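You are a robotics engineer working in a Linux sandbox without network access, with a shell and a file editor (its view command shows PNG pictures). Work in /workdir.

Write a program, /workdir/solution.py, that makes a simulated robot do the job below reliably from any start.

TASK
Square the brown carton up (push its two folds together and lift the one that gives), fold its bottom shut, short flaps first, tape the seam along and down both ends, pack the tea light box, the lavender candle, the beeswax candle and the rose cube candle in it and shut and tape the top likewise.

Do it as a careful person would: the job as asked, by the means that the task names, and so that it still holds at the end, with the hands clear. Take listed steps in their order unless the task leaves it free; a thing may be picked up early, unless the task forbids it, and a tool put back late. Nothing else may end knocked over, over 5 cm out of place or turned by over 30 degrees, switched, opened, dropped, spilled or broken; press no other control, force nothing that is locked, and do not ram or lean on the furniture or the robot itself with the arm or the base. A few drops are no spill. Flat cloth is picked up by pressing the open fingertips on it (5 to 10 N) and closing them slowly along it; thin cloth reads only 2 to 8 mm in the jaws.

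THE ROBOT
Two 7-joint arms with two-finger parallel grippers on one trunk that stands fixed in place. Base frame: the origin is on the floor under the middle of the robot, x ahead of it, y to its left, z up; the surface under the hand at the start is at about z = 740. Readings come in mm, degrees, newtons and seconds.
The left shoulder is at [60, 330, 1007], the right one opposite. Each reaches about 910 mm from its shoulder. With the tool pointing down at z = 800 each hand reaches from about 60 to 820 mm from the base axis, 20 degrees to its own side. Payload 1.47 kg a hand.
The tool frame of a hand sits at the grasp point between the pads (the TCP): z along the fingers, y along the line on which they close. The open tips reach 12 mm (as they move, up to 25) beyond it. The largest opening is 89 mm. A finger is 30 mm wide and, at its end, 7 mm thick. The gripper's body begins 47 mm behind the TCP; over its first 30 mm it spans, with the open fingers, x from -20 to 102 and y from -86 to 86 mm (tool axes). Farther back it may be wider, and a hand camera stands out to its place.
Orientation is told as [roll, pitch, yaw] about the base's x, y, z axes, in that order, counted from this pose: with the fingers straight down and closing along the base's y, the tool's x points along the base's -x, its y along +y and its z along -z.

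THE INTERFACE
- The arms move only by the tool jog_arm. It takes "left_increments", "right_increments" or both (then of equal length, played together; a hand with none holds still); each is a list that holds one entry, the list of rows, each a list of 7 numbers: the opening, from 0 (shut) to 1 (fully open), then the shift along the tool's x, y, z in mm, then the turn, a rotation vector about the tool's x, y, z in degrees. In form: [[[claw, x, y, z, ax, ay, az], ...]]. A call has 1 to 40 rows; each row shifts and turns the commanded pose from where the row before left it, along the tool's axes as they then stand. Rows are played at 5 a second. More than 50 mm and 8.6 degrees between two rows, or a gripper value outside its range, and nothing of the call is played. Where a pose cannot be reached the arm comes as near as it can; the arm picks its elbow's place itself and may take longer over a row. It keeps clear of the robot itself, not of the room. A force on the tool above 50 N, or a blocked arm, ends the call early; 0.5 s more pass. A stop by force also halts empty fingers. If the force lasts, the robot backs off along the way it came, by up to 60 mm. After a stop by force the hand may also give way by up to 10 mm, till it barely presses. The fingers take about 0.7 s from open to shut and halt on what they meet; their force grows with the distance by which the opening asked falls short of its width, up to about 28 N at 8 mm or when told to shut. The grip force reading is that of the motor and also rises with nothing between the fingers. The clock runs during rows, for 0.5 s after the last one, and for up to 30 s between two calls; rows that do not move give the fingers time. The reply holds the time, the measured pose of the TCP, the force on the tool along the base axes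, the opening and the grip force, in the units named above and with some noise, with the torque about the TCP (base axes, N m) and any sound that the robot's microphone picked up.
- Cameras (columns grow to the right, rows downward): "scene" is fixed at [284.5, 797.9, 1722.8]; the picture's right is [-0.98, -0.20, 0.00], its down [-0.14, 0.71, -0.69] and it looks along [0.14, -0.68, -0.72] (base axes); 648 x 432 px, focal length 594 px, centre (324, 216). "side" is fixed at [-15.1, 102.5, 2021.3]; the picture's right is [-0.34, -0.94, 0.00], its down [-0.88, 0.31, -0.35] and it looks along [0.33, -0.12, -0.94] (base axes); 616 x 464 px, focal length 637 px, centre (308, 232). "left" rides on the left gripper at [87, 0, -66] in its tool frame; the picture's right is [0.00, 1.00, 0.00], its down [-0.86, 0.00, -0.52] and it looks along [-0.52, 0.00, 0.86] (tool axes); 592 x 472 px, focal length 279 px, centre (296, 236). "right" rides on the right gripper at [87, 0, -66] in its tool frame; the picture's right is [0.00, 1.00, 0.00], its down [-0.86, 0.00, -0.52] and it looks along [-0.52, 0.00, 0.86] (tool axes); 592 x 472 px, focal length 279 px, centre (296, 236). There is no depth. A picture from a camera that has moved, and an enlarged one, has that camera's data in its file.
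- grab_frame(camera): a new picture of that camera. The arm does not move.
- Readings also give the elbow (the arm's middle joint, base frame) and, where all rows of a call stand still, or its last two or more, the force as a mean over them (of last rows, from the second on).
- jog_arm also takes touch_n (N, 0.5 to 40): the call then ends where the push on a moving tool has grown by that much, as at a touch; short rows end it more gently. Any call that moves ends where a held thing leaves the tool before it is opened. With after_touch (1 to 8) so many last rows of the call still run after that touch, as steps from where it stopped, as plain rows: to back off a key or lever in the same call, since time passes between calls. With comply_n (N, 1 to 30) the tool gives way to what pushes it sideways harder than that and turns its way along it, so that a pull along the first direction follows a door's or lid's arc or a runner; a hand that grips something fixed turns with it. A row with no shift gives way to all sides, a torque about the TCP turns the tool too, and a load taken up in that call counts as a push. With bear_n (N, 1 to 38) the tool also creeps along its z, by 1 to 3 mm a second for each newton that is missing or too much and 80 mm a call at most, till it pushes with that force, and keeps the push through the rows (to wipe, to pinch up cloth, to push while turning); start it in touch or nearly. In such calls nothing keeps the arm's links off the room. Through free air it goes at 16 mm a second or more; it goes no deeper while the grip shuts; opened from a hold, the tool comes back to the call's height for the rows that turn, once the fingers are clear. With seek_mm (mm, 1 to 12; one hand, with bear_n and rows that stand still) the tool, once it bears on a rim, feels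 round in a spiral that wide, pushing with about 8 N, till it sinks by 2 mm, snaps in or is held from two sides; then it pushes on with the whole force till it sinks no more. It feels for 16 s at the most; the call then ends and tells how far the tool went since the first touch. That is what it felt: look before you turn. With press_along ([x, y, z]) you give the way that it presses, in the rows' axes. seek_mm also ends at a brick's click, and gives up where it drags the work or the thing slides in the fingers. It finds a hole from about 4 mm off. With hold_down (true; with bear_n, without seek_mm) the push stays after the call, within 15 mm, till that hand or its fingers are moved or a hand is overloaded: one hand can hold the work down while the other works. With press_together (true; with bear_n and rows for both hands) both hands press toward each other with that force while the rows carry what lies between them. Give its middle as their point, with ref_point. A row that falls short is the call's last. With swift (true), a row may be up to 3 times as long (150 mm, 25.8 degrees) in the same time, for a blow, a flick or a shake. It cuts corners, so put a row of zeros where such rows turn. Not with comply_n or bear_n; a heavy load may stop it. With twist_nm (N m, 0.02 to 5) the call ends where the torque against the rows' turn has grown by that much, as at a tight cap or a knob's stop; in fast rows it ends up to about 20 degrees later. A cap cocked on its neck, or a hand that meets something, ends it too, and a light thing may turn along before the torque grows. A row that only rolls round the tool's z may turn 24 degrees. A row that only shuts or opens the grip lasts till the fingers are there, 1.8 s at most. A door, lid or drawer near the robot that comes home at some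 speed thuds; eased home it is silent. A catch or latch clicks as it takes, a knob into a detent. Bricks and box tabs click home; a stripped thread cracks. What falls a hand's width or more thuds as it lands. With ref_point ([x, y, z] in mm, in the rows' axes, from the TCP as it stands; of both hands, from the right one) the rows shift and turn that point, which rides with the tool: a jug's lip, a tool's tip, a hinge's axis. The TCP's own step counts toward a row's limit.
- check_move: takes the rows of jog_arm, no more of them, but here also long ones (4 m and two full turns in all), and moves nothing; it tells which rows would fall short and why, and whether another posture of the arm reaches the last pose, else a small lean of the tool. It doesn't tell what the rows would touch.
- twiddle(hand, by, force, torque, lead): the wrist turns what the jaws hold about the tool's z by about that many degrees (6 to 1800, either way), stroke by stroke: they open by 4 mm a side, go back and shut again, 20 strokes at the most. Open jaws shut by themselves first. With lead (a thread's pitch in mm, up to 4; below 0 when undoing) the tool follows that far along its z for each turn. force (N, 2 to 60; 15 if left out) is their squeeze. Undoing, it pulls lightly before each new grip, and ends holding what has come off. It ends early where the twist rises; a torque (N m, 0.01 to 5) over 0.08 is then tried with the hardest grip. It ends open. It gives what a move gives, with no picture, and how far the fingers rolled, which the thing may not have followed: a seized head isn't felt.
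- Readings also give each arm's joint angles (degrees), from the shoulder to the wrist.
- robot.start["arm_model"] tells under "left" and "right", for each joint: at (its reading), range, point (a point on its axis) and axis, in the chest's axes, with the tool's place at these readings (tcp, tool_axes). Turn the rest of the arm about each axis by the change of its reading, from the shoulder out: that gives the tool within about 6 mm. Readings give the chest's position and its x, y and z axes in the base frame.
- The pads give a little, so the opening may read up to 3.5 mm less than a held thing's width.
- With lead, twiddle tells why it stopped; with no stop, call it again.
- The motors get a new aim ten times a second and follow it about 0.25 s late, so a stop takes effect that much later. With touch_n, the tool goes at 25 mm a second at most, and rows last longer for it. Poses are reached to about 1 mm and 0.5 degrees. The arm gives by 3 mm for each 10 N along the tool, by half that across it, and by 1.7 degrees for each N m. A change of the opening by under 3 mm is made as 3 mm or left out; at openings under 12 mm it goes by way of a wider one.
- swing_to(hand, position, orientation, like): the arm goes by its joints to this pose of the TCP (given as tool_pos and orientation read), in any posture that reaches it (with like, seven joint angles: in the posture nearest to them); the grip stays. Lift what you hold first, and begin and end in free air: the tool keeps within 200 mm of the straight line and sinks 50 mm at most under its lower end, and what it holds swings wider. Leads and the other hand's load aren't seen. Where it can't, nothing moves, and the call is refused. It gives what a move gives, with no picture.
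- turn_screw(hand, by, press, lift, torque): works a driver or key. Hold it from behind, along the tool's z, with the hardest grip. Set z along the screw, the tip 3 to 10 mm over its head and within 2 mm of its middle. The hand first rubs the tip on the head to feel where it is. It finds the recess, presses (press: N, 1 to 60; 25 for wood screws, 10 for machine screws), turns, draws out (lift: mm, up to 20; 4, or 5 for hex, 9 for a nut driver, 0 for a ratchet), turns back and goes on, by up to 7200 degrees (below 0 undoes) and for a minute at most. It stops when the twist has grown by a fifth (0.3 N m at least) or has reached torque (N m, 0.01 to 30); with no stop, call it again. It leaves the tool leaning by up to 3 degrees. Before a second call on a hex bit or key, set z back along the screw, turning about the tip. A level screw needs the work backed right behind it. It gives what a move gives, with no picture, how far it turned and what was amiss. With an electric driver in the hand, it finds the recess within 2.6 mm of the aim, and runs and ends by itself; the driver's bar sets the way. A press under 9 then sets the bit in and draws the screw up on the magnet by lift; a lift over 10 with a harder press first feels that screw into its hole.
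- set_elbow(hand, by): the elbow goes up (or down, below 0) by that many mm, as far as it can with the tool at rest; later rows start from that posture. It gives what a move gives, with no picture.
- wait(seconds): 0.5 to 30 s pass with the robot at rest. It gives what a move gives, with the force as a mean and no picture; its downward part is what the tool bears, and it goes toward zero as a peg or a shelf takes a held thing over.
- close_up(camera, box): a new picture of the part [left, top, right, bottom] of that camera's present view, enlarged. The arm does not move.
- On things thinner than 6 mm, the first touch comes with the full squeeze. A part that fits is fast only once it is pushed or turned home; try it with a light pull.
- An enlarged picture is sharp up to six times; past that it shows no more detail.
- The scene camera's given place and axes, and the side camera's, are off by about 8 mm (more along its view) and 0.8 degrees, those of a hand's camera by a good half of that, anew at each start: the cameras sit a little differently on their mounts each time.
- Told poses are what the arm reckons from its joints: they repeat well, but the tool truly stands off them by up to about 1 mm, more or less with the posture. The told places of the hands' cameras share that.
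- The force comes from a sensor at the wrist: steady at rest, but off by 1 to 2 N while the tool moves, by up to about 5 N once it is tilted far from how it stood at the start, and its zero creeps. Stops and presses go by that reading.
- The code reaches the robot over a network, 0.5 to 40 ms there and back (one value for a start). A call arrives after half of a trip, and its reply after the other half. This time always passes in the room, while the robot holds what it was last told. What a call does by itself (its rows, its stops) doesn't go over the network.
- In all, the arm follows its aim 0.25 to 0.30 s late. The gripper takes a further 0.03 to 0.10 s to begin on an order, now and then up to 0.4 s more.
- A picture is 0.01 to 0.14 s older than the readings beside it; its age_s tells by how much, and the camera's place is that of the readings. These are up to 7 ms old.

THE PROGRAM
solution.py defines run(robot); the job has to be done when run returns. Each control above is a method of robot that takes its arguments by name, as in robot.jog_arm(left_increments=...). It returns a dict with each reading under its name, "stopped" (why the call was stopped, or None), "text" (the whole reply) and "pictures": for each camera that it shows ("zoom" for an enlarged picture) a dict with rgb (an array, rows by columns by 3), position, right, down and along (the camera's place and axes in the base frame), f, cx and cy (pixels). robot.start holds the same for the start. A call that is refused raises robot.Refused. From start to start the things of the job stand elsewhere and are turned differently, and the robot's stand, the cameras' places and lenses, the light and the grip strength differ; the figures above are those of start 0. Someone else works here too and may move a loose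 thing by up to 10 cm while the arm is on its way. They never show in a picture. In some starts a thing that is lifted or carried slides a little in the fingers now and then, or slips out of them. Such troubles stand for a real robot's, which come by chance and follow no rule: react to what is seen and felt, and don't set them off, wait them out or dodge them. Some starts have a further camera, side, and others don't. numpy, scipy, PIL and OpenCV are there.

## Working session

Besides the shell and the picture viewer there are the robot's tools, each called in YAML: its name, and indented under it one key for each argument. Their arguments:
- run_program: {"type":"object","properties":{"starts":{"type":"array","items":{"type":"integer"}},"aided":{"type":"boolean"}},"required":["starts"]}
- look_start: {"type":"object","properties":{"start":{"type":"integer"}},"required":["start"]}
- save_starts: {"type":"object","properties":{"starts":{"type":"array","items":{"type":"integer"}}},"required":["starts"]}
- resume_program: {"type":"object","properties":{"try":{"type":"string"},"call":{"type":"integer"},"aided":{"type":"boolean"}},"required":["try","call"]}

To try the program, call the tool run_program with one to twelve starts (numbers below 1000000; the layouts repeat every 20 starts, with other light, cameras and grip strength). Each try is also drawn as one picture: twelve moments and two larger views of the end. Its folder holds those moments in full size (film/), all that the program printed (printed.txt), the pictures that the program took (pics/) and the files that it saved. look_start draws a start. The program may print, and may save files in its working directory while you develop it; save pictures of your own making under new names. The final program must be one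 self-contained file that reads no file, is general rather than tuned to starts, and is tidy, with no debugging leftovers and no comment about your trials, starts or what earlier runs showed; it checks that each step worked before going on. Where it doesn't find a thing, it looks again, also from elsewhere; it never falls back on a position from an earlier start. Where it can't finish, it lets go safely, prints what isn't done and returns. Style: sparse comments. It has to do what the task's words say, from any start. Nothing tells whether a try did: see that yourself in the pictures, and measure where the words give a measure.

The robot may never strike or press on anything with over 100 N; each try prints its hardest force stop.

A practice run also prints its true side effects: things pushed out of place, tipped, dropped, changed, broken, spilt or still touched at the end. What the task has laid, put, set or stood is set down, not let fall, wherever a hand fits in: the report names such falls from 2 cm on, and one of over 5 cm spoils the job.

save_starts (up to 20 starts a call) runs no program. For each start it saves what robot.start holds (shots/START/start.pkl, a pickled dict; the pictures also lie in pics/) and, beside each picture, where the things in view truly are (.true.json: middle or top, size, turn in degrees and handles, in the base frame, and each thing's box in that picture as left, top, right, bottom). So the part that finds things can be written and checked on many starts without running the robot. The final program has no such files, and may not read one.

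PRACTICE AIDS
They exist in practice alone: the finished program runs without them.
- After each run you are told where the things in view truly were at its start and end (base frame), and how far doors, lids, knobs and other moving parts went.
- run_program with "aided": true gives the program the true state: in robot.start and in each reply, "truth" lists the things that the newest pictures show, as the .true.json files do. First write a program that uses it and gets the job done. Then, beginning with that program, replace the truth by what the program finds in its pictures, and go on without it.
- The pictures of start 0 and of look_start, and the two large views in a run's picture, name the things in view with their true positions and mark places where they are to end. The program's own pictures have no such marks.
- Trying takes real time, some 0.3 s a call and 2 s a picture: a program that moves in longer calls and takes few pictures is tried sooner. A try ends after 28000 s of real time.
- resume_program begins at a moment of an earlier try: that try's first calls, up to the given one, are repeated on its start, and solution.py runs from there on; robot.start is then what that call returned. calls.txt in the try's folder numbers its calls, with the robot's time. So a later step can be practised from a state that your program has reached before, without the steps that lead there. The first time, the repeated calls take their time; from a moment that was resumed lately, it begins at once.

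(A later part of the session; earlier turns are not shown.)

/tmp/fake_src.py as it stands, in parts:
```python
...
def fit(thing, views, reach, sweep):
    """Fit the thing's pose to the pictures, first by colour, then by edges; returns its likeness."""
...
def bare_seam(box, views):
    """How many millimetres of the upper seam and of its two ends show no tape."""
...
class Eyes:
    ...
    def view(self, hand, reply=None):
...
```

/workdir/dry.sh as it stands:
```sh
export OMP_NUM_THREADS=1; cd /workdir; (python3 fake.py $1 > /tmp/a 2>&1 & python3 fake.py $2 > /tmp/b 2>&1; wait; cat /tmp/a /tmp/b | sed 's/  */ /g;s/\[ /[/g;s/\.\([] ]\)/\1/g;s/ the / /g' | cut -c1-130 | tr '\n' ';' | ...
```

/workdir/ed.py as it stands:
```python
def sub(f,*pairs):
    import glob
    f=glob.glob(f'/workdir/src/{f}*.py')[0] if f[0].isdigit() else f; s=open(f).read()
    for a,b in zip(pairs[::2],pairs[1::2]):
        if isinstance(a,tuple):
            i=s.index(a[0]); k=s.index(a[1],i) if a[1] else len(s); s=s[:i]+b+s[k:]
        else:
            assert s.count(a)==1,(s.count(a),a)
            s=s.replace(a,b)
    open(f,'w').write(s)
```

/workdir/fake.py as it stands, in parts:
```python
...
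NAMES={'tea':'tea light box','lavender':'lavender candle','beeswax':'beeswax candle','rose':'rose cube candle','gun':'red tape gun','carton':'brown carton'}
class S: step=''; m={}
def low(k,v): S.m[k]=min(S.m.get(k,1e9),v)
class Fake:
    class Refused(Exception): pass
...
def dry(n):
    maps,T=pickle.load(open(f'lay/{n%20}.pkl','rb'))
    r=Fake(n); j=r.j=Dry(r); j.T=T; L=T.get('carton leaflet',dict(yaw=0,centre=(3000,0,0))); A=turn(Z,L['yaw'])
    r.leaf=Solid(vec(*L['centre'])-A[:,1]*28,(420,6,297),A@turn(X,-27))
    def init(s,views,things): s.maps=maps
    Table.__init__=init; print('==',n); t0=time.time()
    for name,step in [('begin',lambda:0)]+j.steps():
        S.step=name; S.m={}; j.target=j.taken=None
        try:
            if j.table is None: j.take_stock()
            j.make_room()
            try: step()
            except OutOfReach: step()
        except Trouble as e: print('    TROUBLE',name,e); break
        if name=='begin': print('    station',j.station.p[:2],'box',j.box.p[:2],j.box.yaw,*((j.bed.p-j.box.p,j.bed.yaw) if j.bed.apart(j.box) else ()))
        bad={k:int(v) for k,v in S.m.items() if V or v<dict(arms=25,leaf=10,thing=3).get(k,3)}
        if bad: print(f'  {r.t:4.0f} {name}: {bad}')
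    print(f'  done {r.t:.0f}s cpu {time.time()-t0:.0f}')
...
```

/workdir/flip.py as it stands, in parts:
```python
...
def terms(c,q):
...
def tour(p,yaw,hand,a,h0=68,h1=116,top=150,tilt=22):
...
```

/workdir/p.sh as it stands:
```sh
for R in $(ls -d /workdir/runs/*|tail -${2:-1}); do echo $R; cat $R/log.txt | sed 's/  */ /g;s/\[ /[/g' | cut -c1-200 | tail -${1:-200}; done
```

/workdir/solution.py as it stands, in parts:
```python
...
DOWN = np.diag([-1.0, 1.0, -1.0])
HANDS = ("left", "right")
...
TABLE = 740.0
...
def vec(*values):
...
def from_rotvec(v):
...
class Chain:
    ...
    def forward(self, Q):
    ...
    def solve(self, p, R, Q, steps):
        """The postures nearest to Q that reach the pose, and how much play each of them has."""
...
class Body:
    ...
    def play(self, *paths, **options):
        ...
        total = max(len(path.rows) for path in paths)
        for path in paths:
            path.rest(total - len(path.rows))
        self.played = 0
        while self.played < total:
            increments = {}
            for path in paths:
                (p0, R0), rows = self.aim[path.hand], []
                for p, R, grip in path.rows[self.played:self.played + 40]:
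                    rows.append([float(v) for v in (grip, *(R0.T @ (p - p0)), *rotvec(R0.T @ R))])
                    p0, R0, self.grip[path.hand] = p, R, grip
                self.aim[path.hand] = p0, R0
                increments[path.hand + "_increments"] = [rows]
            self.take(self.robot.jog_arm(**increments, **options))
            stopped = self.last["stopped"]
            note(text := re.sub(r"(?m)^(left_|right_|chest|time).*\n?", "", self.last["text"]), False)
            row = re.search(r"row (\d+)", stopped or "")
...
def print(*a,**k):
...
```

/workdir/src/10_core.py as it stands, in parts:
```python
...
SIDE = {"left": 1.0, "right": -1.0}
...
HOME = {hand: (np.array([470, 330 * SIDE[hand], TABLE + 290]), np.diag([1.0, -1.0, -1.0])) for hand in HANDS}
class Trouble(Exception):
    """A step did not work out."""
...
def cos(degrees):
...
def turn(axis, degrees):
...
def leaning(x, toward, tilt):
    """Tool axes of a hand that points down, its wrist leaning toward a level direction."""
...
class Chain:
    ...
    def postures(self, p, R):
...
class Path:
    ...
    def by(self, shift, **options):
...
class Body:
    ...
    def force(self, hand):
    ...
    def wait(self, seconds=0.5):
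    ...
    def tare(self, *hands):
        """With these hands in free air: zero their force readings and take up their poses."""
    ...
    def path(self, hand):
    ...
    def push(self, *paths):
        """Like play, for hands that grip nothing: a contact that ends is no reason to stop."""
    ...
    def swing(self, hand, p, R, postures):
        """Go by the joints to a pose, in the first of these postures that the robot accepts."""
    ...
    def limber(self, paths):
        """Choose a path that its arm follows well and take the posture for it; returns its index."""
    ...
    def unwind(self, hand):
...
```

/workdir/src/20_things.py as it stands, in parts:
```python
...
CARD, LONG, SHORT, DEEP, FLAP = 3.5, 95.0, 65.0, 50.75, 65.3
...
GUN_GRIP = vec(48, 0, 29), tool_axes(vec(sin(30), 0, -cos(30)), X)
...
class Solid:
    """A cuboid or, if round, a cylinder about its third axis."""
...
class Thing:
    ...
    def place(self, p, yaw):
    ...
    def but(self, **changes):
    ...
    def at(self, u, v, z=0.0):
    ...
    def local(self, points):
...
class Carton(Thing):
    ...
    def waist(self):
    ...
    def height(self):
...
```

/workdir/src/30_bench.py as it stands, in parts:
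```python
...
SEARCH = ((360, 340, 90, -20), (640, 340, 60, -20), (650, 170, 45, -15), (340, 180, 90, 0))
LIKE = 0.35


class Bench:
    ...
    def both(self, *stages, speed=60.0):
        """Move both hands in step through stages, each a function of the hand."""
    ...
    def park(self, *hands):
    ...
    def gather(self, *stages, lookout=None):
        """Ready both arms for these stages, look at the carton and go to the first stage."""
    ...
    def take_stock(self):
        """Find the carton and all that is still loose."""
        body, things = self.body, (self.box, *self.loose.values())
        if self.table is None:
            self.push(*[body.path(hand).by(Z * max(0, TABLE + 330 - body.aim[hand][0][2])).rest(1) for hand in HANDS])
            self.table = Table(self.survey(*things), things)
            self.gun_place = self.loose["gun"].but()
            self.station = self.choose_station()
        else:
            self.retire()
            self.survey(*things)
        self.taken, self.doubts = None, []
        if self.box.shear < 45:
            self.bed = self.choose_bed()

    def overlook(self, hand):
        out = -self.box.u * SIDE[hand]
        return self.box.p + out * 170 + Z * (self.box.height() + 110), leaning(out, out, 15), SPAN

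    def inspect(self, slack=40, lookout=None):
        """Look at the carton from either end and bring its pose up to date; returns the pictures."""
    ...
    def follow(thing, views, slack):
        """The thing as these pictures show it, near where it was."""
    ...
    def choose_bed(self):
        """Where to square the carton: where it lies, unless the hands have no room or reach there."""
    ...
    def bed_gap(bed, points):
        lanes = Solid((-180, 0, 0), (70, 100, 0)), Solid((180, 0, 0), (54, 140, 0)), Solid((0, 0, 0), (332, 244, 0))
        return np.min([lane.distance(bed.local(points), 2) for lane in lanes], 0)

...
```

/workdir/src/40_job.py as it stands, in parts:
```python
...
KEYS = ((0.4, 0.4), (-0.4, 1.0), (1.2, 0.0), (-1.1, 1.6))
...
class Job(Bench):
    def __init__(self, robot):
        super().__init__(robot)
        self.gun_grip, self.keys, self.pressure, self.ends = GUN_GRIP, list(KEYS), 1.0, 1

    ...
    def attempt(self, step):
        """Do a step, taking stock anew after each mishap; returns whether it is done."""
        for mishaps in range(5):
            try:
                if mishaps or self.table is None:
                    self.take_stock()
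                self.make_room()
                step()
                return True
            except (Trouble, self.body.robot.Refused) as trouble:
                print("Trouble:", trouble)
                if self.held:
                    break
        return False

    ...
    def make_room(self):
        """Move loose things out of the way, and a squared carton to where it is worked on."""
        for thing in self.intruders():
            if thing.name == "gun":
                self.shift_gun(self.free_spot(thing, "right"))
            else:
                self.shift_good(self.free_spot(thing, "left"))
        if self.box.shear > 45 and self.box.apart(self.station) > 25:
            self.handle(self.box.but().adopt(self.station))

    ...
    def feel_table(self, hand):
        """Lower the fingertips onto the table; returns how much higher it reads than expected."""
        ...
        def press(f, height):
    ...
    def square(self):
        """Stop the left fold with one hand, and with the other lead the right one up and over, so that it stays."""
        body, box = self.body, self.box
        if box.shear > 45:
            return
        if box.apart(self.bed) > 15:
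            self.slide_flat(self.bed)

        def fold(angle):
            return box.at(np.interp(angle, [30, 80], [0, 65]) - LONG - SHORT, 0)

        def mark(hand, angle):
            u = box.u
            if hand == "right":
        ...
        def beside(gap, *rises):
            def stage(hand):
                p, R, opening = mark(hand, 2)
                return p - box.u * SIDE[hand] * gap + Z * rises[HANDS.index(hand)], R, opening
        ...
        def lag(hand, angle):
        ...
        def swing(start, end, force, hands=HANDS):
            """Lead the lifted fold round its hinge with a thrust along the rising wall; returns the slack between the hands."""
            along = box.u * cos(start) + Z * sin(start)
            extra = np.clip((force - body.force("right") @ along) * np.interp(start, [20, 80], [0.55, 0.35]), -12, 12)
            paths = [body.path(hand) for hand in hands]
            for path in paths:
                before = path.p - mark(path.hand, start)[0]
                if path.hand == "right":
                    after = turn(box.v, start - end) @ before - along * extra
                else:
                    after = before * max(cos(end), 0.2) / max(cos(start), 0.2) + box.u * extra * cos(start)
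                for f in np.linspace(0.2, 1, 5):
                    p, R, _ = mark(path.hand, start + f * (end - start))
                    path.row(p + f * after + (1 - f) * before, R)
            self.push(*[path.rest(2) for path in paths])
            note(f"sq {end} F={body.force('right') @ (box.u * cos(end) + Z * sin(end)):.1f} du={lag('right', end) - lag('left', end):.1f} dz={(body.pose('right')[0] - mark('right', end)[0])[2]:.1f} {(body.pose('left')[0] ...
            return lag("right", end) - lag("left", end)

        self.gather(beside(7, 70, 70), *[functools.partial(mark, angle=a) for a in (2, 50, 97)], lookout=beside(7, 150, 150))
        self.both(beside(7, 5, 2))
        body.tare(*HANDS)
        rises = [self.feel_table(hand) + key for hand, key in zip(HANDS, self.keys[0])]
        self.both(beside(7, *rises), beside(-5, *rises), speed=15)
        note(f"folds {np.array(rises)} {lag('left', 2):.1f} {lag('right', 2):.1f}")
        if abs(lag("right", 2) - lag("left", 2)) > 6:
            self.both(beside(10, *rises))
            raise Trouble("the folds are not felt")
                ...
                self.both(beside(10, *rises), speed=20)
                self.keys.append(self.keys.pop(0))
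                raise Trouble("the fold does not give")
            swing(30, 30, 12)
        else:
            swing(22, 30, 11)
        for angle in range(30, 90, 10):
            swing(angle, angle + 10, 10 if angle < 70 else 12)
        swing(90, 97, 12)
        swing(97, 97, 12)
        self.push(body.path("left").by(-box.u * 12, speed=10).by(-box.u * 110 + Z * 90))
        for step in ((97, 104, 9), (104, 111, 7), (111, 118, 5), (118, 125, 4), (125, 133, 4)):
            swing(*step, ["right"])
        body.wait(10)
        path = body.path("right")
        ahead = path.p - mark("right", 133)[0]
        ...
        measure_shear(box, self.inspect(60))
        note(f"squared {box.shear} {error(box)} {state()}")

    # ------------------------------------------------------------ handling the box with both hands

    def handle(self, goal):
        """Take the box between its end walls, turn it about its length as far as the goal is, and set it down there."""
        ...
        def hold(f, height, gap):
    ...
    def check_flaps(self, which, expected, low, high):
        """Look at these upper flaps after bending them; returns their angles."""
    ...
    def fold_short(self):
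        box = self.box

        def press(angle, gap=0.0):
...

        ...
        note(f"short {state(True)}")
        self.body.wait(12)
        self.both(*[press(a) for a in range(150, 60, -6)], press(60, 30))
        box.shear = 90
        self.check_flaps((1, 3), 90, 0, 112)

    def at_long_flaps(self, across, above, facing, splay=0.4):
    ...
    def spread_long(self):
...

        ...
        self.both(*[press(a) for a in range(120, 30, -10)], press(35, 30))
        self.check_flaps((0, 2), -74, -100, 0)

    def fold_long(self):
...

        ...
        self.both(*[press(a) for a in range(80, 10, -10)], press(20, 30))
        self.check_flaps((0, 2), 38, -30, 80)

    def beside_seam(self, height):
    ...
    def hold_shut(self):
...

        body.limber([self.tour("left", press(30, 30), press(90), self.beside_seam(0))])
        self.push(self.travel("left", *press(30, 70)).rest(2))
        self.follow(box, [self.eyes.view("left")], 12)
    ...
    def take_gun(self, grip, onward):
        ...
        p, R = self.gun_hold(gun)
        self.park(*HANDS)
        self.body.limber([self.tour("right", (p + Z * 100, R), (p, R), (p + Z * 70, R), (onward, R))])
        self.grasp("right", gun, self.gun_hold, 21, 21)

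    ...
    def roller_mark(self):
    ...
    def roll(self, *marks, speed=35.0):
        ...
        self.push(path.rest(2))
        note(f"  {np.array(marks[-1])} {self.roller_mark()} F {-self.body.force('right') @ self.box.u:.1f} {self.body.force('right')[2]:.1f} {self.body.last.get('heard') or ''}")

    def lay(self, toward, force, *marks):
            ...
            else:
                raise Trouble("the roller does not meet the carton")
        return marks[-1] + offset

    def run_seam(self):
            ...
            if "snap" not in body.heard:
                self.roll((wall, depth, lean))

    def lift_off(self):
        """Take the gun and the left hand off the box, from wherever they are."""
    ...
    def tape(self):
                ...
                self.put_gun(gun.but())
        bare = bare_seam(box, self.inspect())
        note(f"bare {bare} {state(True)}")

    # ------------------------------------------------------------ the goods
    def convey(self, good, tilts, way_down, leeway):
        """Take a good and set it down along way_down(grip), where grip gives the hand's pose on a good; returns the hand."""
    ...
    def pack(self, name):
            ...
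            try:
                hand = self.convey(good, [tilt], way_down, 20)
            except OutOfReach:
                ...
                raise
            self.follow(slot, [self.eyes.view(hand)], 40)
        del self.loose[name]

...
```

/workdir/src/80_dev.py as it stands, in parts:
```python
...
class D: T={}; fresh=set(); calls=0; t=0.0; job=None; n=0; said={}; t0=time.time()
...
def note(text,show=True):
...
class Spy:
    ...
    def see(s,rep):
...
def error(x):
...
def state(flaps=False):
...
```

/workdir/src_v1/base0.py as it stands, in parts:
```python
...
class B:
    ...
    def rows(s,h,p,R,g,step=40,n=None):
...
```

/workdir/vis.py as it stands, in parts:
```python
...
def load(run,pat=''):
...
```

```bash
cd /workdir && python3 - <<'E'
from ed import sub
sub('10',('            note(text :=','            row = re.search'),'',' {text[:300]}"','"')
sub('80','''            D.calls+=1; rep=getattr(s.r,name)(**k); s.see(rep); st=rep.get('stopped')
''','''            D.calls+=1; rep=getattr(s.r,name)(**k); s.see(rep); st=rep.get('stopped')
            for l in rep['text'].splitlines():
                if 'out of reach' in l: note('REACH '+l[:170])
            if 'time' in rep:
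                with open('jogs.pkl','ab') as f: pickle.dump((D.calls,name,k,{a:b for a,b in rep.items() if a not in('pictures','text')},[f.name for f in traceback.extract_stack() if hasattr(Job,f.name)]),f)
''')
E
sh dry.sh "0 1 2 3 4" "5 6 7 8 9"
```

```text
== 0; shift gun [339 -368] by [61 -52]; shift rose [551 45] by [29 75]; shift lavender [266 120] by [4 50]; station [465 -125] box [333 -104] -71.0 [0 20 0] -87.0; 227 square carton up: {'thing': 0, 'left': -3}; 512 tape bottom: {'arms': -1}; done 1035s cpu 15;
== 1; shift gun [332 -481] by [18 -39]; shift rose [517 -103] by [113 133]; shift beeswax [540 35] by [-10 45]; station [465 -155] box [370 -243] -72.0 [0 40 0] -72.0; 224 square carton up: {'left': -6}; 575 turn it upright: {'leaf': -6}; done 1025s cpu 14;
== 2; station [475 -125] box [482 -185] -75.0 [0 40 0] -75.0; 379 tape bottom: {'arms': -1}; done 871s cpu 12;
== 3; shift gun [353 -408] by [47 -22]; shift tea [454 71] by [6 49]; shift rose [561 22] by [-201 58]; station [465 -125] box [407 -184] -125.0 [40 60 0] -117.0; square carton up limber right [-8] [-92 -53 63 117 46 94 -39]; square carton up limber right [-8] [-92 -53 63 117 46 94 -39]; TROUBLE square carton up out of right arm's reach; done 108s cpu 4;
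== 4; shift lavender [429 107] by [-19 23]; station [485 -125] box [476 -124] -95.0; 413 tape bottom: {'arms': -3}; 750 fold top's long flaps: {'right': -50}; 901 tape top: {'right': -50}; done 906s cpu 12;
== 5; shift tea [487 -12] by [183 52]; shift lavender [374 1] by [-34 49]; TROUBLE begin there is no room for beeswax; done 83s cpu 3;
== 6; shift gun [311 -492] by [49 -18]; shift rose [506 -78] by [134 168]; shift lavender [270 39] by [10 41]; station [465 -145] box [336 -179] -85.0; 197 square carton up: {'left': -7}; 487 tape bottom: {'arms': 18}; 559 turn it upright: {'leaf': -1}; done 1004s cpu 14;
== 7; station [485 -135] box [514 -183] -94.0; 375 tape bottom: {'arms': 5}; pack tea limber right [0, 0, 6, 3] [-1 -13 1 120 0 73 -0]; pack rose limber left [-50, -50, -50, -50, -50, -50, -50, -50] [0 -13 -0 121 -0 73 0]; shift rose [744 -42] by [-344 102]; pack beeswax limber left [-50, -50, -50, -50, -50, -50, -50, -50, -50, -50, -50, -50, -50, -50, -50, -50, -50, -50, -50, -50, -50; shift beeswax [763 72] by [-273 8]; 783 fold top's long flaps: {'right': -50}; 934 tape top: {'right': -4}; done 938s cpu 14;
== 8; shift tea [599 -99] by [61 179]; shift rose [458 12] by [-18 68]; station [475 -125] box [420 -200] -90.0; 444 tape bottom: {'arms': -1}; done 936s cpu 12;
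== 9; shift tea [446 109] by [-6 21]; shift lavender [632 -34] by [-52 154]; station [485 -125] box [499 -131] -82.0; 157 square carton up: {'thing': -1}; 441 tape bottom: {'arms': -3}; 779 fold top's long flaps: {'right': -50}; 931 tape top: {'right': -50}; done 935s cpu 12;
```

```bash
cd /workdir && python3 - <<'E'
from ed import sub
sub('30','vec(485, -125, TABLE), -75.0','vec(478, -130, TABLE), -70.0','range(-20, 21, 10) for y in range(-40, 51, 10)','range(-16, 17, 8) for y in range(-40, 51, 10)')
E
python3 build.py dev 1 runs/052_start2/state1.pkl && sed -i 's/self.played + 40\]/self.played + 4]/' solution.py
cat > jl.py <<'E'
from flip import *
def jogs(run):
    L=[]
    with open(glob.glob(f'runs/{run}/jogs.pkl')[0],'rb') as f:
        while True:
            try: L.append(pickle.load(f))
            except EOFError: return L
def pose(r,h): return vec(*r[h+'_tool_pos']),Rotation.from_euler('xyz',r[h+'_orientation'],degrees=True).as_matrix()@DOWN
if __name__=='__main__':
  L=jogs(sys.argv[1]); thr=float(sys.argv[2])
  for (_,_,_,a,_),(n,name,k,b,w) in zip(L,L[1:]):
    for h in sys.argv[3:] or HANDS:
        if h+'_increments' not in k: continue
        q=np.array([a[h+'_joint angles']]); p,R=[x[0] for x in C[h].forward(q)[:2]]; m=99
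        for row in np.array(k[h+'_increments'][0]):
            p,R=p+R@row[1:4],R@from_rotvec(row[4:]); q,pl=C[h].solve(p,R,q,3); m=min(m,pl[0])
        t=np.array(b[h+'_joint angles'])
        if np.abs(t-q).max()>thr: print(n,w[1:2],h,t,t-q[0],int(m),terms(C[h],t),vec(*b[h+'_elbow']))
E
```

```text
(no output)
```

resume_program:
  try: "052_start2"
  call: 76
  aided: true

```text
start 2: the program ran to its end; ended at 215 s after 49 calls; force stops 0; side effects: none; picture: runs/054_start2/film.png
truly, at the start (base frame, mm): brown carton middle [465.0, -122.0, 742.0], turned -75.0 degrees; tea light box middle [551.0, 100.0, 758.0], turned 15.0 degrees; brown carton inside top [422.0, -134.0, 808.0], turned -75.0 degrees; lavender candle middle [387.0, 97.0, 760.0], turned -112.0 degrees; beeswax candle middle [655.0, -40.0, 757.0], turned 179.0 degrees; rose cube candle middle [705.0, 53.0, 758.0], turned -119.0 degrees; brown carton back bottom flap middle [418.0, -270.0, 750.0], turned to 0.0 degrees (shut 90.0, open 0.0); brown carton back wall middle [499.0, -248.0, 750.0], turned to 178.0 degrees (shut 90.0, open 0.0); brown carton front bottom flap middle [384.0, -144.0, 742.0], turned to 0.0 degrees (shut 90.0, open 0.0); brown carton left bottom flap middle [380.0, -114.0, 748.0], turned to 0.0 degrees (shut 90.0, open 0.0); brown carton left wall middle [458.0, -93.0, 748.0], turned to 2.0 degrees (shut 90.0, open 0.0); brown carton back top flap middle [580.0, -226.0, 750.0], turned to 0.0 degrees (shut 90.0, open 0.0); brown carton front top flap middle [546.0, -100.0, 742.0], turned to 0.0 degrees (shut 90.0, open 0.0); brown carton left top flap middle [535.0, -72.0, 748.0], turned to 0.0 degrees (shut 90.0, open 0.0); red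 tape gun middle [532.0, -406.0, 769.0], turned 0.0 degrees
truly, at the end (base frame, mm): brown carton middle [417.0, -153.0, 856.0], turned -70.0 degrees; tea light box middle [551.0, 100.0, 758.0], turned 15.0 degrees; brown carton inside top [479.0, -129.0, 901.0], turned -70.0 degrees; lavender candle middle [387.0, 97.0, 760.0], turned -112.0 degrees; beeswax candle middle [655.0, -40.0, 757.0], turned 179.0 degrees; rose cube candle middle [705.0, 53.0, 758.0], turned -119.0 degrees; brown carton right bottom flap middle [513.0, -221.0, 936.0], turned to -0.0 degrees (shut 90.0, open 0.0); brown carton front bottom flap middle [417.0, -153.0, 940.0], turned to 0.0 degrees (shut 90.0, open 0.0); brown carton right wall middle [513.0, -221.0, 856.0], turned to 89.6 degrees (shut 90.0, open 0.0); brown carton back bottom flap middle [542.0, -107.0, 940.0], turned to 0.0 degrees (shut 90.0, open 0.0); brown carton right top flap middle [513.0, -221.0, 777.0], turned to -0.0 degrees (shut 90.0, open 0.0); red tape gun middle [532.0, -406.0, 769.0], turned 0.0 degrees; brown carton back wall middle [542.0, -107.0, 856.0], turned to 90.4 degrees (shut 90.0, open 0.0); brown carton left bottom flap middle [446.0, -39.0, 936.0], turned to 0.0 degrees (shut 90.0, open 0.0); brown carton front top flap middle [417.0, -153.0, 773.0], turned to 0.0 degrees (shut 90.0, open 0.0); brown carton left wall middle [446.0, -39.0, 856.0], turned to 89.6 degrees (shut 90.0, open 0.0)
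truly, parts that move: brown carton back bottom flap turns from 90 (shut) to 0 (open) degrees: 0 at the start, 0 to 0 on the way, 0 at the end; brown carton back wall turns from 90 (shut) to 0 (open) degrees: 178 at the start, 89.4 to 178 on the way, 90.4 at the end; brown carton front bottom flap turns from 90 (shut) to 0 (open) degrees: 0 at the start, 0 to 0 on the way, 0 at the end; brown carton left bottom flap turns from 90 (shut) to 0 (open) degrees: 0 at the start, 0 to 0 on the way, 0 at the end; brown carton left wall turns from 90 (shut) to 0 (open) degrees: 2 at the start, 2 to 90.6 on the way, 89.6 at the end; brown carton back top flap turns from 90 (shut) to 0 (open) degrees: 0 at the start, 0 to 2 on the way, 1.5 at the end; brown carton front top flap turns from 90 (shut) to 0 (open) degrees: 0 at the start, 0 to 0 on the way, 0 at the end; brown carton left top flap turns from 90 (shut) to 0 (open) degrees: 0 at the start, 0 to 0 on the way, 0 at the end
```

```bash
cd /workdir && sh p.sh 12; python3 jl.py '054_*' 0 left | sed 's/  */ /g;s/\[ /[/g;s/\.\([] ]\)/\1/g' | head -32
```

```text
/workdir/runs/054_start2
 154 #### 1 turn its bottom up (call 77, real 3)
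 163 limber right [13] [-14. -14. 12. 120. 3. 73. -3.]
 172 see carton 0.78 1 at [481. -130.] -75
 183 squeeze -3.4 5.2 Bw=91 Lw=89 Rw=89 
 193 carried 6.9 Bw=91 Lw=89 Rw=89 
 206 see carton 0.83 2 err [-0.5 1. ] 0.5
 215 END C[417, -153, 856] y-70 t90 Bb=0 Fb=0 Lb=0 Rb=-0 real 99 cpu 3
78 ['turn_over'] left [-96 19 129 127 -8 56 122] [-1 0 1 1 0 -1 -0] 32 ('sing', 40, 40) [94 397 1295]
79 ['turn_over'] left [-96 28 124 126 -19 66 94] [1 1 -1 -0 -0 0 0] 42 ('sing', 46, 46) [92 448 1278]
80 ['turn_over'] left [-96 36 120 123 -29 76 64] [-1 -1 0 0 0 -0 -0] 47 ('sing', 51, 51) [88 487 1258]
81 ['turn_over'] left [-95 44 117 118 -38 86 33] [0 0 -0 -0 0 0 -0] 52 ('sing', 56, 56) [89 520 1234]
82 ['turn_over'] left [-95 44 117 118 -38 86 33] [0 -0 0 0 0 0 0] 56 ('sing', 56, 56) [89 520 1234]
87 ['turn_over'] left [-55 -25 52 122 24 75 9] [1 1 -0 -0 -1 -0 0] 47 ('sing', 47, 47) [38 228 1286]
88 ['turn_over'] left [-55 -32 59 124 35 76 39] [-0 -0 0 0 0 -0 -0] 47 ('sing', 49, 49) [22 195 1270]
89 ['turn_over'] left [-56 -39 66 123 47 76 70] [-0 -0 -0 -0 0 0 0] 49 ('sing', 52, 52) [7 163 1248]
90 ['turn_over'] left [-58 -45 72 120 58 77 101] [0 0 0 0 0 -0 -0] 53 ('sing', 56, 56) [-3 138 1226]
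91 ['turn_over'] left [-57 -45 72 120 58 77 101] [0 0 -0 0 0 -0 -0] 56 ('sing', 56, 56) [-3 138 1226]
94 ['turn_over'] left [-46 -57 78 137 77 52 91] [-0 -1 0 0 0 0 0] 44 ('J4hi', 44, 63) [-70 122 1176]
95 ['turn_over'] left [-42 -60 100 141 111 16 70] [-2 11 3 -1 0 -9 -7] 27 ('sing', 18, 18) [-100 119 1143]
96 ['turn_over'] left [-45 -64 106 138 123 16 63] [-1 2 1 -1 1 -2 -3] 25 ('sing', 24, 24) [-94 103 1122]
98 ['turn_over'] left [-48 -67 109 135 126 16 64] [-0 -0 0 -0 -0 0 -0] 25 ('sing', 26, 26) [-90 92 1104]
99 ['turn_over'] left [-50 -66 111 132 122 14 66] [0 0 0 0 -0 -0 0] 22 ('sing', 22, 22) [-80 87 1107]
101 ['turn_over'] left [-50 -66 111 132 122 13 67] [0 0 -0 0 -0 -0 0] 21 ('sing', 21, 21) [-79 87 1108]
102 ['turn_over'] left [-48 -55 106 134 106 8 72] [-0 -0 -0 -0 0 0 0] 7 ('sing', 8, 8) [-69 112 1164]
103 ['turn_over'] left [-45 -44 97 137 80 15 90] [0 -1 -1 -0 2 1 -2] 0 ('sing', 16, 16) [-51 146 1214]
104 ['turn_over'] left [-50 -37 90 133 68 36 99] [0 -0 0 0 -0 0 0] 25 ('J4hi', 48, 49) [-12 161 1241]
105 ['turn_over'] left [-67 -30 97 123 62 55 104] [-0 -0 0 -0 -0 0 -0] 40 ('sing', 40, 40) [50 171 1258]
106 ['turn_over'] left [-91 -31 110 113 64 77 106] [0 -0 -1 0 0 0 -0] 39 ('sing', 43, 43) [112 164 1248]
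107 ['turn_over'] left [-112 -39 121 102 71 98 109] [0 -0 -1 -0 0 1 -0] 45 ('sing', 50, 50) [177 155 1218]
108 ['turn_over'] left [-112 -41 122 103 72 98 107] [0 -0 -0 0 0 0 -0] 51 ('sing', 52, 52) [182 148 1209]
109 ['turn_over'] left [-112 -42 123 103 73 97 106] [0 -0 -0 0 0 -0 -0] 51 ('J3hi', 52, 53) [184 144 1204]
111 ['turn_over'] left [-112 -42 123 104 73 97 105] [0 -0 0 -0 0 -0 0] 52 ('J3hi', 52, 53) [183 145 1205]
113 ['turn_over'] left [-111 -37 120 108 69 97 104] [-0 1 1 0 -1 -1 0] 50 ('sing', 50, 50) [173 161 1224]
114 ['turn_over'] left [-111 -37 120 108 69 97 104] [-0 -0 0 -0 0 0 0] 50 ('sing', 50, 50) [173 161 1224]
115 ['turn_over'] left [-92 -25 107 113 58 85 110] [-0 -0 0 -0 -0 0 0] 32 ('sing', 32, 32) [116 195 1266]
116 ['turn_over'] left [-47 -30 65 114 45 78 118] [-2 -3 0 0 3 1 -2] 11 ('sing', 40, 40) [10 206 1273]
117 ['turn_over'] left [-44 -34 61 112 42 79 118] [0 0 0 -0 -0 0 0] 46 ('sing', 46, 46) [-9 198 1265]
120 ['push'] left [-42 -31 56 115 36 79 94] [-1 -0 0 -0 0 0 -0] 46 ('sing', 47, 47) [-3 215 1274]
121 ['push'] left [-38 -26 47 119 27 77 63] [1 0 -1 0 -0 -0 -0] 48 ('sing', 51, 51) [6 240 1286]
```

```bash
cd /workdir && cat > t.py <<'E'
from flip import *
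c=C['left']; Q=c.postures(*HOME['left']); Q=Q[np.argsort(Q[:,2])]; Q=Q[(np.abs(Q[:,4])<100)&(Q[:,1]<0)]
for q in Q[::max(1,len(Q)//9)]:
    q0=q; q=q[None]; w=(99,); j6=99
    for i,(p,R,_) in enumerate(tour((478,-130),-70,'left',45).rows[:-12]):
        q2,pl=c.solve(p,R,q,3); x=min(pl[0],60-2*np.abs(q2-q).max()); q=q2; j6=min(j6,q[0,5])
        if x<w[0]: w=(int(x),i,q[0],terms(c,q[0]),c.forward(q)[2][0,3])
    print(q0,int(j6),*w)
E
python3 t.py | sed 's/  */ /g;s/\[ /[/g;s/\.\([] ]\)/\1/g'; python3 jl.py '054_*' 3 right | sed 's/  */ /g;s/\[ /[/g;s/\.\([] ]\)/\1/g'
```

```text
[85 -44 -63 118 -38 87 33] 12 -50 16 [62 -17 -23 148 -72 26 175] ('J7hi', 0, 29) [61 373 1302]
[67 -27 -56 119 -22 77 19] 12 -50 16 [32 -16 6 150 -64 19 175] ('J7hi', 0, 18) [32 341 1303]
[48 -19 -42 120 -13 74 11] -16 -50 17 [0 -19 39 150 -58 12 175] ('J7hi', 0, 9) [5 298 1298]
[27 -15 -24 120 -6 73 5] -16 -50 19 [-25 -34 72 152 -20 1 175] ('J7hi', 0, 34) [-55 221 1259]
[13 -14 -12 120 -3 73 2] -16 -12 32 [-43 -3 86 140 -1 14 152] ('sing', -12, -12) [87 284 1300]
[-7 -13 6 120 1 73 -1] -17 -1 34 [-60 -7 102 134 29 25 128] ('sing', -1, -1) [82 266 1297]
[-23 -14 20 120 5 73 -4] -19 11 22 [-60 -35 125 148 53 -20 123] ('sing', 11, 11) [-1 141 1229]
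[-45 -18 39 120 11 74 -10] 3 1 24 [-48 -58 112 135 99 5 90] ('sing', 1, 1) [-78 105 1144]
[-57 -21 49 120 17 75 -14] 20 19 23 [-43 -78 108 135 107 20 94] ('elbow', 19, 21) [-118 96 1054]
[-78 -36 61 119 31 82 -27] 38 -4 23 [-37 -97 102 137 110 38 103] ('elbow', -4, 42) [-139 114 959]
```

```bash
cd /workdir && cat > t.py <<'E'
from flip import *
H={h:C[h].postures(*HOME[h]) for h in HANDS}
def best(P,cut=12):
    c=C[P.hand]; Q=H[P.hand].copy(); least=np.full(len(Q),60.)
    for p,R,_ in P.rows[:-cut]:
        Q2,pl=c.solve(p,R,Q,3); el=c.forward(Q2)[2][:,3,1]*SIDE[P.hand]; least=np.min([least,pl,60-2*np.abs(Q2-Q).max(1),(el-70)/3],0); Q=Q2
    return int(least.max())
for p,yaw in [((478,-130),-70),((460,-170),-70),((510,-160),-70),((460,-80),-70),((510,-80),-70)]:
    print(p,yaw,[[(a,min(best(tour(p,yaw,h,a,*hh)) for hh in ((68,116),(68,52),(116,68)))) for a in A] for h,A in zip(HANDS,((20,25,30,35,45),(50,55,60,65)))])
E
python3 t.py
```

```text
(478, -130) -70 [[(20, 19), (25, 14), (30, 12), (35, 10), (45, 14)], [(50, 30), (55, 31), (60, 30), (65, 28)]]
(460, -170) -70 [[(20, 18), (25, 13), (30, 16), (35, 18), (45, 12)], [(50, 30), (55, 28), (60, 27), (65, 24)]]
(510, -160) -70 [[(20, 17), (25, 13), (30, 18), (35, 20), (45, 9)], [(50, 9), (55, 22), (60, 31), (65, 35)]]
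(460, -80) -70 [[(20, 20), (25, 18), (30, 16), (35, 13), (45, 13)], [(50, 30), (55, 28), (60, 26), (65, 22)]]
(510, -80) -70 [[(20, 20), (25, 17), (30, 12), (35, 7), (45, 9)], [(50, 4), (55, 19), (60, 28), (65, 32)]]
```

```bash
cd /workdir && cat > t.py <<'E'
from flip import *
c=C['left']; Q=c.postures(*HOME['left']); Q=Q[np.argsort(Q[:,2])]; Q=Q[(np.abs(Q[:,4])<100)&(Q[:,1]<0)]
for yaw,a in ((-70,20),(-70,30),(-90,35)):
  print(yaw,a)
  for j3 in (-20,0,20,35,45,55):
    q=Q[np.abs(Q[:,2]-j3).argmin()]
    q0=q; q=q[None]; w=(99,); j6=99; ey=999
    for i,(p,R,_) in enumerate(tour((478,-130),yaw,'left',a,68,68).rows[:-14]):
        q2,pl=c.solve(p,R,q,3); x=min(pl[0],60-2*np.abs(q2-q).max()); q=q2; j6=min(j6,q[0,5]); ey=min(ey,c.forward(q)[2][0,3,1])
        if x<w[0]: w=(int(x),i,q[0],terms(c,q[0]))
    print(int(q0[2]),'J6',int(j6),'ey',int(ey),*w)
E
python3 t.py | sed 's/  */ /g;s/\[ /[/g;s/\.\([] ]\)/\1/g'
```

```text
-70 20
-19 J6 6 ey 283 -50 19 [-1 -1 40 146 -36 7 175] ('sing', -3, -3)
0 J6 -3 ey 215 -50 20 [-80 -9 123 149 -2 -2 154] ('sing', -1, -1)
20 J6 -1 ey 168 -50 20 [-71 -14 121 146 40 -0 121] ('sing', 0, 0)
35 J6 19 ey 131 19 20 [-52 -35 103 140 82 19 91] ('sing', 19, 19)
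45 J6 34 ey 100 35 45 [-132 -61 135 87 83 118 110] ('elbow', 35, 53)
55 J6 48 ey 81 30 21 [-51 -70 96 134 100 49 93] ('elbow', 30, 55)
-70 30
-19 J6 -10 ey 168 -50 19 [-23 -15 65 149 -27 5 175] ('J7hi', 0, 6)
0 J6 -10 ey 169 -13 29 [-40 3 82 138 -2 18 151] ('sing', -11, -11)
20 J6 -10 ey 156 4 21 [-65 -21 122 147 47 -9 119] ('sing', 4, 4)
35 J6 11 ey 114 8 21 [-50 -42 107 140 93 11 85] ('sing', 8, 8)
45 J6 27 ey 95 29 21 [-44 -60 99 141 99 28 88] ('sing', 29, 29)
55 J6 40 ey 87 21 22 [-46 -77 99 136 104 41 94] ('elbow', 21, 45)
-90 35
-19 J6 -27 ey 163 -50 17 [-5 1 52 147 46 -10 81] ('sing', -16, -16)
0 J6 -29 ey 166 -50 17 [3 -0 39 150 16 -10 107] ('sing', -17, -17)
20 J6 -25 ey 189 -50 17 [-39 -0 82 148 28 -10 97] ('sing', -16, -16)
35 J6 -25 ey 190 -50 17 [-54 -2 97 149 24 -9 102] ('sing', -14, -14)
45 J6 8 ey 115 5 23 [-59 -24 107 134 93 8 50] ('sing', 5, 5)
55 J6 31 ey 85 23 47 [-137 -58 132 58 72 128 113] ('sing', 23, 23)
```

```bash
cd /workdir && python3 - <<'E'
from ed import sub
sub('10','(wrist[:, 2] - TABLE - 100) / 2,','(wrist[:, 2] - TABLE - 100) / 2, 0.6 * np.abs(Q[:, 5]),')
sub('30','vec(478, -130, TABLE), -70.0','vec(485, -125, TABLE), -70.0','range(-16, 17, 8) for y in range(-40, 51, 10)','range(-20, 31, 10) for y in range(-50, 51, 10)')
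sub('40',('        pitches, top = (','        def hold(f'),'''        sweep = goal.pitch - box.pitch
        pitches, top = ({"left": 25, "right": 56}, 150) if sweep else ({"left": -15, "right": 15}, box.waist() + 70)
        count = int(max(abs(sweep) / 5, abs(goal.yaw - box.yaw) / 4, 2))

''','turn(u, pitches[0] + f * (pitches[1] - pitches[0]))','turn(u, pitches[hand] + f * sweep)','pitch @ leaning(out, out, 22), 60.0)','pitch @ leaning(out, out, 22), 53.0 - 7 * SIDE[hand])')
E
sh dry.sh "0 1 2 4" "5 6 7 8 9"; for n in 3 1; do python3 fake.py $n 2>&1 | grep -E "worst|bad" | sed 's/  */ /g;s/\[ /[/g;s/\.\([] ]\)/\1/g' | head -4; done
```

```text
== 0; shift gun [339 -368] by [61 -52]; shift rose [551 45] by [29 85]; shift lavender [266 120] by [4 50]; station [465 -125] box [333 -104] -71.0 [0 20 0] -87.0; 227 square carton up: {'thing': 0, 'left': -3}; turn its bottom up limber right [-14] [-68 -28 56 119 23 78 -20]; TROUBLE turn its bottom up out of right arm's reach; done 235s cpu 6;
== 1; shift gun [332 -481] by [18 -39]; shift rose [517 -103] by [113 133]; shift beeswax [540 35] by [-10 55]; station [465 -155] box [370 -243] -72.0 [0 40 0] -72.0; 223 square carton up: {'left': -6}; 1030 tape top: {'arms': 5}; done 1062s cpu 16;
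== 2; station [485 -145] box [482 -185] -75.0 [0 40 0] -75.0; 894 tape top: {'arms': 1}; done 898s cpu 14;
== 4; shift lavender [429 107] by [-19 23]; station [485 -125] box [476 -124] -95.0; 943 tape top: {'arms': -1}; done 948s cpu 14;
== 5; shift tea [487 -12] by [-27 52]; shift beeswax [594 -8] by [36 48]; station [485 -165] box [512 -255] -94.0; 443 tape bottom: {'arms': 2}; 950 tape top: {'arms': 4}; done 955s cpu 14;
== 6; shift gun [311 -492] by [49 -18]; shift rose [506 -78] by [134 168]; shift lavender [270 39] by [10 41]; station [465 -155] box [336 -179] -85.0; 197 square carton up: {'left': 0}; turn its bottom up limber right [-11] [101 -67 -59 115 -55 105 47]; TROUBLE turn its bottom up out of right arm's reach; done 205s cpu 6;
== 7; station [485 -125] box [514 -183] -94.0; pack tea limber left [1, 1, -7, -6] [1 -13 -0 121 -0 73 0]; 537 pack tea: {'left': 1}; pack rose limber left [-50, -50, -50, -50, -50, -50, -50, -50] [1 -13 -0 121 -0 73 0]; shift rose [744 -42] by [-344 102]; pack beeswax limber left [-50, -50, -50, -50, -50, -50, -50, -50, -50, -50, -50, -50, -50, -50, -50, -50, -50, -50, -50, -50, -50; shift beeswax [763 72] by [-293 28]; 960 tape top: {'arms': 0}; done 964s cpu 15;
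== 8; shift tea [599 -99] by [61 179]; shift rose [458 12] by [-18 48]; station [475 -145] box [420 -200] -90.0; 169 square carton up: {'thing': 2}; 971 tape top: {'arms': 2}; done 975s cpu 15;
== 9; shift tea [446 109] by [-6 21]; shift lavender [632 -34] by [-42 144]; station [465 -155] box [499 -131] -82.0; 161 square carton up: {'thing': -1}; 962 tape top: {'arms': 5}; done 966s cpu 15; worst -8 19 44 [309 -324 862] [1 2 -10] [-76 -90 60 167 74 104 63] ('near', -8)
 worst -8 19 44 [309 -324 862] [1 2 -10] [-76 -90 60 167 74 104 63] ('near', -8)
 bad left -5 [295 27 852] [-14 -38 67 166 123 48 -28] ('near', -5) 14 ['<module>', 'dry', 'square']
 bad left -6 [295 27 875] [-9 -42 61 166 117 48 -22] ('near', -6) 6 ['dry', 'square', 'inspect']
 bad left -2 [297 23 874] [-9 -40 61 165 114 46 -14] ('near', -2) 7 ['dry', 'square', 'inspect']
 worst -50 30 55 [456 -117 992] [0 5 -9] [55 66 26 25 -45 126 68] ('sing', -15)
```

```bash
cd /workdir && python3 - <<'E'
from ed import sub
sub('30','Z * (self.box.height() + 110)','Z * max(self.box.height() + 110, 220)')
sub('40','({"left": -15, "right": 15}, box','({"left": -15, "right": -10}, box',
'''        self.push(body.path("left").by(-box.u * 12, speed=10).by(-box.u * 110 + Z * 90))
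''','''        away = body.path("left").by(-box.u * 12, speed=10)
        self.push(away.by(Z * 165 - box.u * 60, R=leaning(box.v, -box.u, 35)))
''')
sub('fake.py',"def low(k,v): S.m[k]=min(S.m.get(k,1e9),v)","""def low(k,v):
    if v<S.m.get(k,1e9): S.m[k]=v; S.w[k]=([f.name for f in __import__('traceback').extract_stack() if hasattr(Job,f.name) or f.name=='glide'],dict(S.r.q))""",
"class S: step=''; m={}","class S: step=''; m={}; w={}","r=Fake(n);","r=S.r=Fake(n);",
"        if bad: print(f'  {r.t:4.0f} {name}: {bad}')","        if bad: print(f'  {r.t:4.0f} {name}: {bad}',*[S.w['arms']]*(V and 'tape' in name),*[S.w['thing'][0]]*(V and S.m.get('thing',9)<3))")
E
python3 fake.py 4 2>&1 | grep -E "tape the" | sed 's/  */ /g;s/\[ /[/g;s/\.\([] ,]\)/\1/g;s/array//g'; python3 fake.py 9 2>&1 | grep -E "square the.*:"
```

```text
(no output)
```

```bash
cd /workdir && python3 fake.py 4 2>&1 | tail -4 | cut -c1-250
```

```text
  File "/workdir/fake.py", line 118, in dry
    if bad: print(f'  {r.t:4.0f} {name}: {bad}',*[S.w['arms']]*(V and 'tape' in name),*[S.w['thing'][0]]*(V and S.m.get('thing',9)<3))
                                                                                       ~~~~~~~~~~~~~~~~~^^~~~~~~~~~~~~~~~~~~~~~~~~~~~
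TypeError: can't multiply sequence by non-int of type 'numpy.bool'
```

```bash
cd /workdir && sed -i "s/\*(V and S.m.get('thing',9)<3))/*bool(V and S.m.get('thing',9)<3))/; s/S.w\['thing'\]\[0\]/S.w.get('thing',[0])[0]/" fake.py; (python3 fake.py 4 2>&1 | grep -E "tape the|Error" | sed 's/  */ /g;s/\[ /[/g;s/\.\([] ,]\)/\1/g;s/array//g' & python3 fake.py 9 2>&1 | grep -E "square the.*:"; wait)
```

```text
 tape the bottom glide [-90 -46 55 121 57 68 -45] [82 -77 -55 130 -74 49 -148] 20
 tape the bottom limber left [15] [0 -13 -0 120 -0 73 0]
 431 tape the bottom: {'leaf': 2340, 'thing': 181, 'arms': 41, 'left': 14, 'right': 20} (['tape', 'run_seam', 'hold_aside', 'push', 'push'], {'left': ([26, 4, 16, 123, 27, 29, -49]), 'right': ([85, -67, -54, 146, -96, 46, -121])})
 tape the top glide [76 -58 -56 120 -62 74 36] [76 -76 -63 138 -79 39 -147] 16
 939 tape the top: {'leaf': 2317, 'thing': 202, 'arms': -1, 'left': 24, 'right': 16} (['tape', 'lift_off', 'roll', 'push', 'push'], {'left': ([-118, -43, 128, 99, 83, 87, -77]), 'right': ([123, 7, -54, 124, -79, 59, -106])})
   160 square the carton up: {'leaf': 167, 'thing': 0, 'arms': 154, 'left': 19, 'right': 19} ['square', 'push', 'push']
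```

```bash
cd /workdir && python3 - <<'E'
from ed import sub
sub('30','Solid((-180, 0, 0), (70, 100, 0))','Solid((-185, 0, 0), (80, 110, 0))',
'''        if self.box.shear < 45:
            self.bed = self.choose_bed()
''','''        if self.box.shear < SQUARE:
            self.bed = self.choose_bed() if self.box.shear < 10 else self.box.but()
''','''        if self.box.shear < 45:
            gaps''','''        if self.box.shear < SQUARE:
            gaps''','LIKE = 0.35','LIKE = 0.35\nSQUARE = 72')
sub('40','if self.box.shear > 45 and','if self.box.shear >= SQUARE and',
'self.gun_grip, self.keys, self.pressure, self.ends = GUN_GRIP, list(KEYS), 1.0, 1','self.gun_grip, self.keys, self.pressure, self.ends, self.mishaps = GUN_GRIP, list(KEYS), 1.0, 1, 0',
'''        for mishaps in range(5):
            try:
                if mishaps or''','''        for self.mishaps in range(6):
            try:
                if self.mishaps or''',
'''        if box.shear > 45:
            return
''','''        if box.shear >= SQUARE:
            return
''',
'''            return box.at(np.interp(angle, [30, 80], [0, 65]) - LONG - SHORT, 0)
''','''            before, after = np.interp([box.shear, angle], [30, 80], [0, 65])
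            return box.at(after - before - LONG - SHORT * cos(box.shear), 0)
''',
'p, R, opening = mark(hand, 2)','p, R, opening = mark(hand, box.shear)',
('        self.gather(beside(7, 70, 70)','        swing(90, 97, 12)'),'''        def prise():
            self.both(beside(7, 5, 2))
            body.tare(*HANDS)
            rises = [self.feel_table(hand) + key for hand, key in zip(HANDS, self.keys[0])]
            self.both(beside(7, *rises), beside(-5, *rises), speed=15)
            note(f"folds {np.array(rises)} {lag('left', 2):.1f} {lag('right', 2):.1f}")
            if abs(lag("right", 2) - lag("left", 2)) > 6:
                self.both(beside(10, *rises))
                raise Trouble("the folds are not felt")
            box.place(box.at(lag("left", 2), 0), box.yaw)
            tight = swing(2, 2, 24)
            swing(2, 8, 24)
            swing(8, 14, 22)
            if swing(14, 22, 18) < tight + 3:
                swing(22, 30, 11)
                return
            swing(22, 22, 30)
            if swing(22, 30, 30) > tight + 5:
                swing(30, 16, 14)
                swing(16, 2, 8)
                self.both(beside(10, *rises), speed=20)
                self.keys.append(self.keys.pop(0))
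                raise Trouble("the fold does not give")
            swing(30, 30, 12)

        self.gather(beside(7, 70, 70), *[functools.partial(mark, angle=a) for a in (box.shear, 60, 97)],
                    lookout=beside(7, 150, 150))
        self.doubts = [{"shear": shear} for shear in (2, 20, 40, 60, 90)]
        if box.shear < 10:
            prise()
        else:
            self.both(beside(7, 0, 20))
            self.both(beside(-3, 0, 8), beside(-3, 0, -2), speed=15)
        for start, end in itertools.pairwise(np.linspace(30 if box.shear < 10 else box.shear, 90, 7)):
            swing(start, end, 10 if start < 70 else 12)
''',
'''        note(f"squared {box.shear} {error(box)} {state()}")
''','''        note(f"squared {box.shear} {error(box)} {state()}")
        self.doubts = []
        if box.shear < SQUARE:
            raise Trouble("the carton does not stay square")
''',
'''[2]:.1f} {state()}")
            return lag''','''[2]:.1f} {state()}", end in (22, 60, 97, 133))
            return lag''',
'''        self.body.wait(12)
''','''        self.body.wait(12 + 3 * self.mishaps)
''',
'''        self.check_flaps((1, 3), 90, 0, 112)
''','''        if min(self.check_flaps((1, 3), 90, 0, 112)) < 83 - self.mishaps:
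            raise Trouble("a short flap does not stay down")
''',
'''        self.check_flaps((0, 2), -74, -100, 0)
''','''        if max(self.check_flaps((0, 2), -74, -100, 0)) > -55:
            raise Trouble("a long flap does not stay open")
''',
'''        self.check_flaps((0, 2), 38, -30, 80)
''','''        if min(self.check_flaps((0, 2), 42, -30, 80)) < 23:
            raise Trouble("a long flap does not stay bent")
''',
'''        bare = bare_seam(box, self.inspect())
        note(f"bare {bare} {state(True)}")
''','''        if bare_seam(box, self.inspect()) > 18:
            self.pressure += 0.25
            raise Trouble("the tape does not cover the seam and its ends")
        note(f"taped {state(True)}")
''',
'''        body.limber([self.tour("left", press(30, 30), press(90), self.beside_seam(0))])
''','',
'''        self.park(*HANDS)
        self.body.limber([self.tour("right"''','''        self.park(*HANDS)
        self.body.unwind("left")
        self.body.limber([self.tour("right"''',
'self.convey(good, [tilt], way_down, 20)','self.convey(good, [tilt], way_down, 19 if self.mishaps < 2 else 40)',
'''            self.follow(slot, [self.eyes.view(hand)], 40)
''','''            if fit(slot, [self.eyes.view(hand)], 24, 12) < LIKE:
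                self.follow(slot, self.inspect(), 60)
            note(f"packed {name} {box.local(slot.p)} {error(slot)}")
''',
('        note(f"  {np.array(marks[-1])}','\n    def lay'),'',
'''                raise Trouble("the roller does not meet the carton")
''','''                raise Trouble("the roller does not meet the carton")
        note(f"  lay {marks[-1] + offset} {self.roller_mark()} F {self.body.force('right') @ direction:.1f}")
''',
'''                self.roll((wall, depth, lean))
''','''                self.roll((wall, depth, lean))
        note(f"  cut {self.roller_mark()} {body.heard}")
''')
E
grep -n "note(f\"seam" src/25*; python3 -c "import sys;print(sys.version)"; sh dry.sh "0 1 2 3 4" "5 6 7 8 9" | sed 's/shift [a-z]* \[[-0-9 ]*\] by \[[-0-9 ]*\];//g'
```

```text
251:    note(f"seam {(contrast * 100).astype(int)}")
3.13.15 (main, Aug  5 2026, 12:25:43) [GCC 15.3.0]

== 0;    station [465 -125] box [333 -104] -71.0 [0 0 0] -87.0;Traceback (most recent call last):; File "/workdir/fake.py", line 120, in <module>; for n in sys.argv[1:]: dry(int(n)); ~~~^^^^^^^^; File "/workdir/fake.py", line 113, in dry; try: step(); ~~~~^^; File "/tmp/fake_src.py", line 1766, in pack; if fit(slot, [self.eyes.view(hand)], 24, 12) < LIKE:; ~~~^^^^^^^^^^^^^^^^^^^^^^^^^^^^^^^^^^^^^^; File "/tmp/fake_src.py", line 679, in fit; search(thing, patch_clues(thing, views), reach, 8, min(sweep, thing.period / 2), 6); ~~~~~~~~~~~^^^^^^^^^^^^^^; File "/tmp/fake_src.py", line 625, in patch_clues; eye = thing.local(view.eye); ^^^^^^^^;AttributeError: 'NoneType' object has no attribute 'eye';
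== 5;   station [485 -165] box [512 -255] -94.0;Traceback (most recent call last):; File "/workdir/fake.py", line 120, in <module>; for n in sys.argv[1:]: dry(int(n)); ~~~^^^^^^^^; File "/workdir/fake.py", line 113, in dry; try: step(); ~~~~^^; File "/tmp/fake_src.py", line 1766, in pack; if fit(slot, [self.eyes.view(hand)], 24, 12) < LIKE:; ~~~^^^^^^^^^^^^^^^^^^^^^^^^^^^^^^^^^^^^^^; File "/tmp/fake_src.py", line 679, in fit; search(thing, patch_clues(thing, views), reach, 8, min(sweep, thing.period / 2), 6); ~~~~~~~~~~~^^^^^^^^^^^^^^; File "/tmp/fake_src.py", line 625, in patch_clues; eye = thing.local(view.eye); ^^^^^^^^;AttributeError: 'NoneType' object has no attribute 'eye';
```

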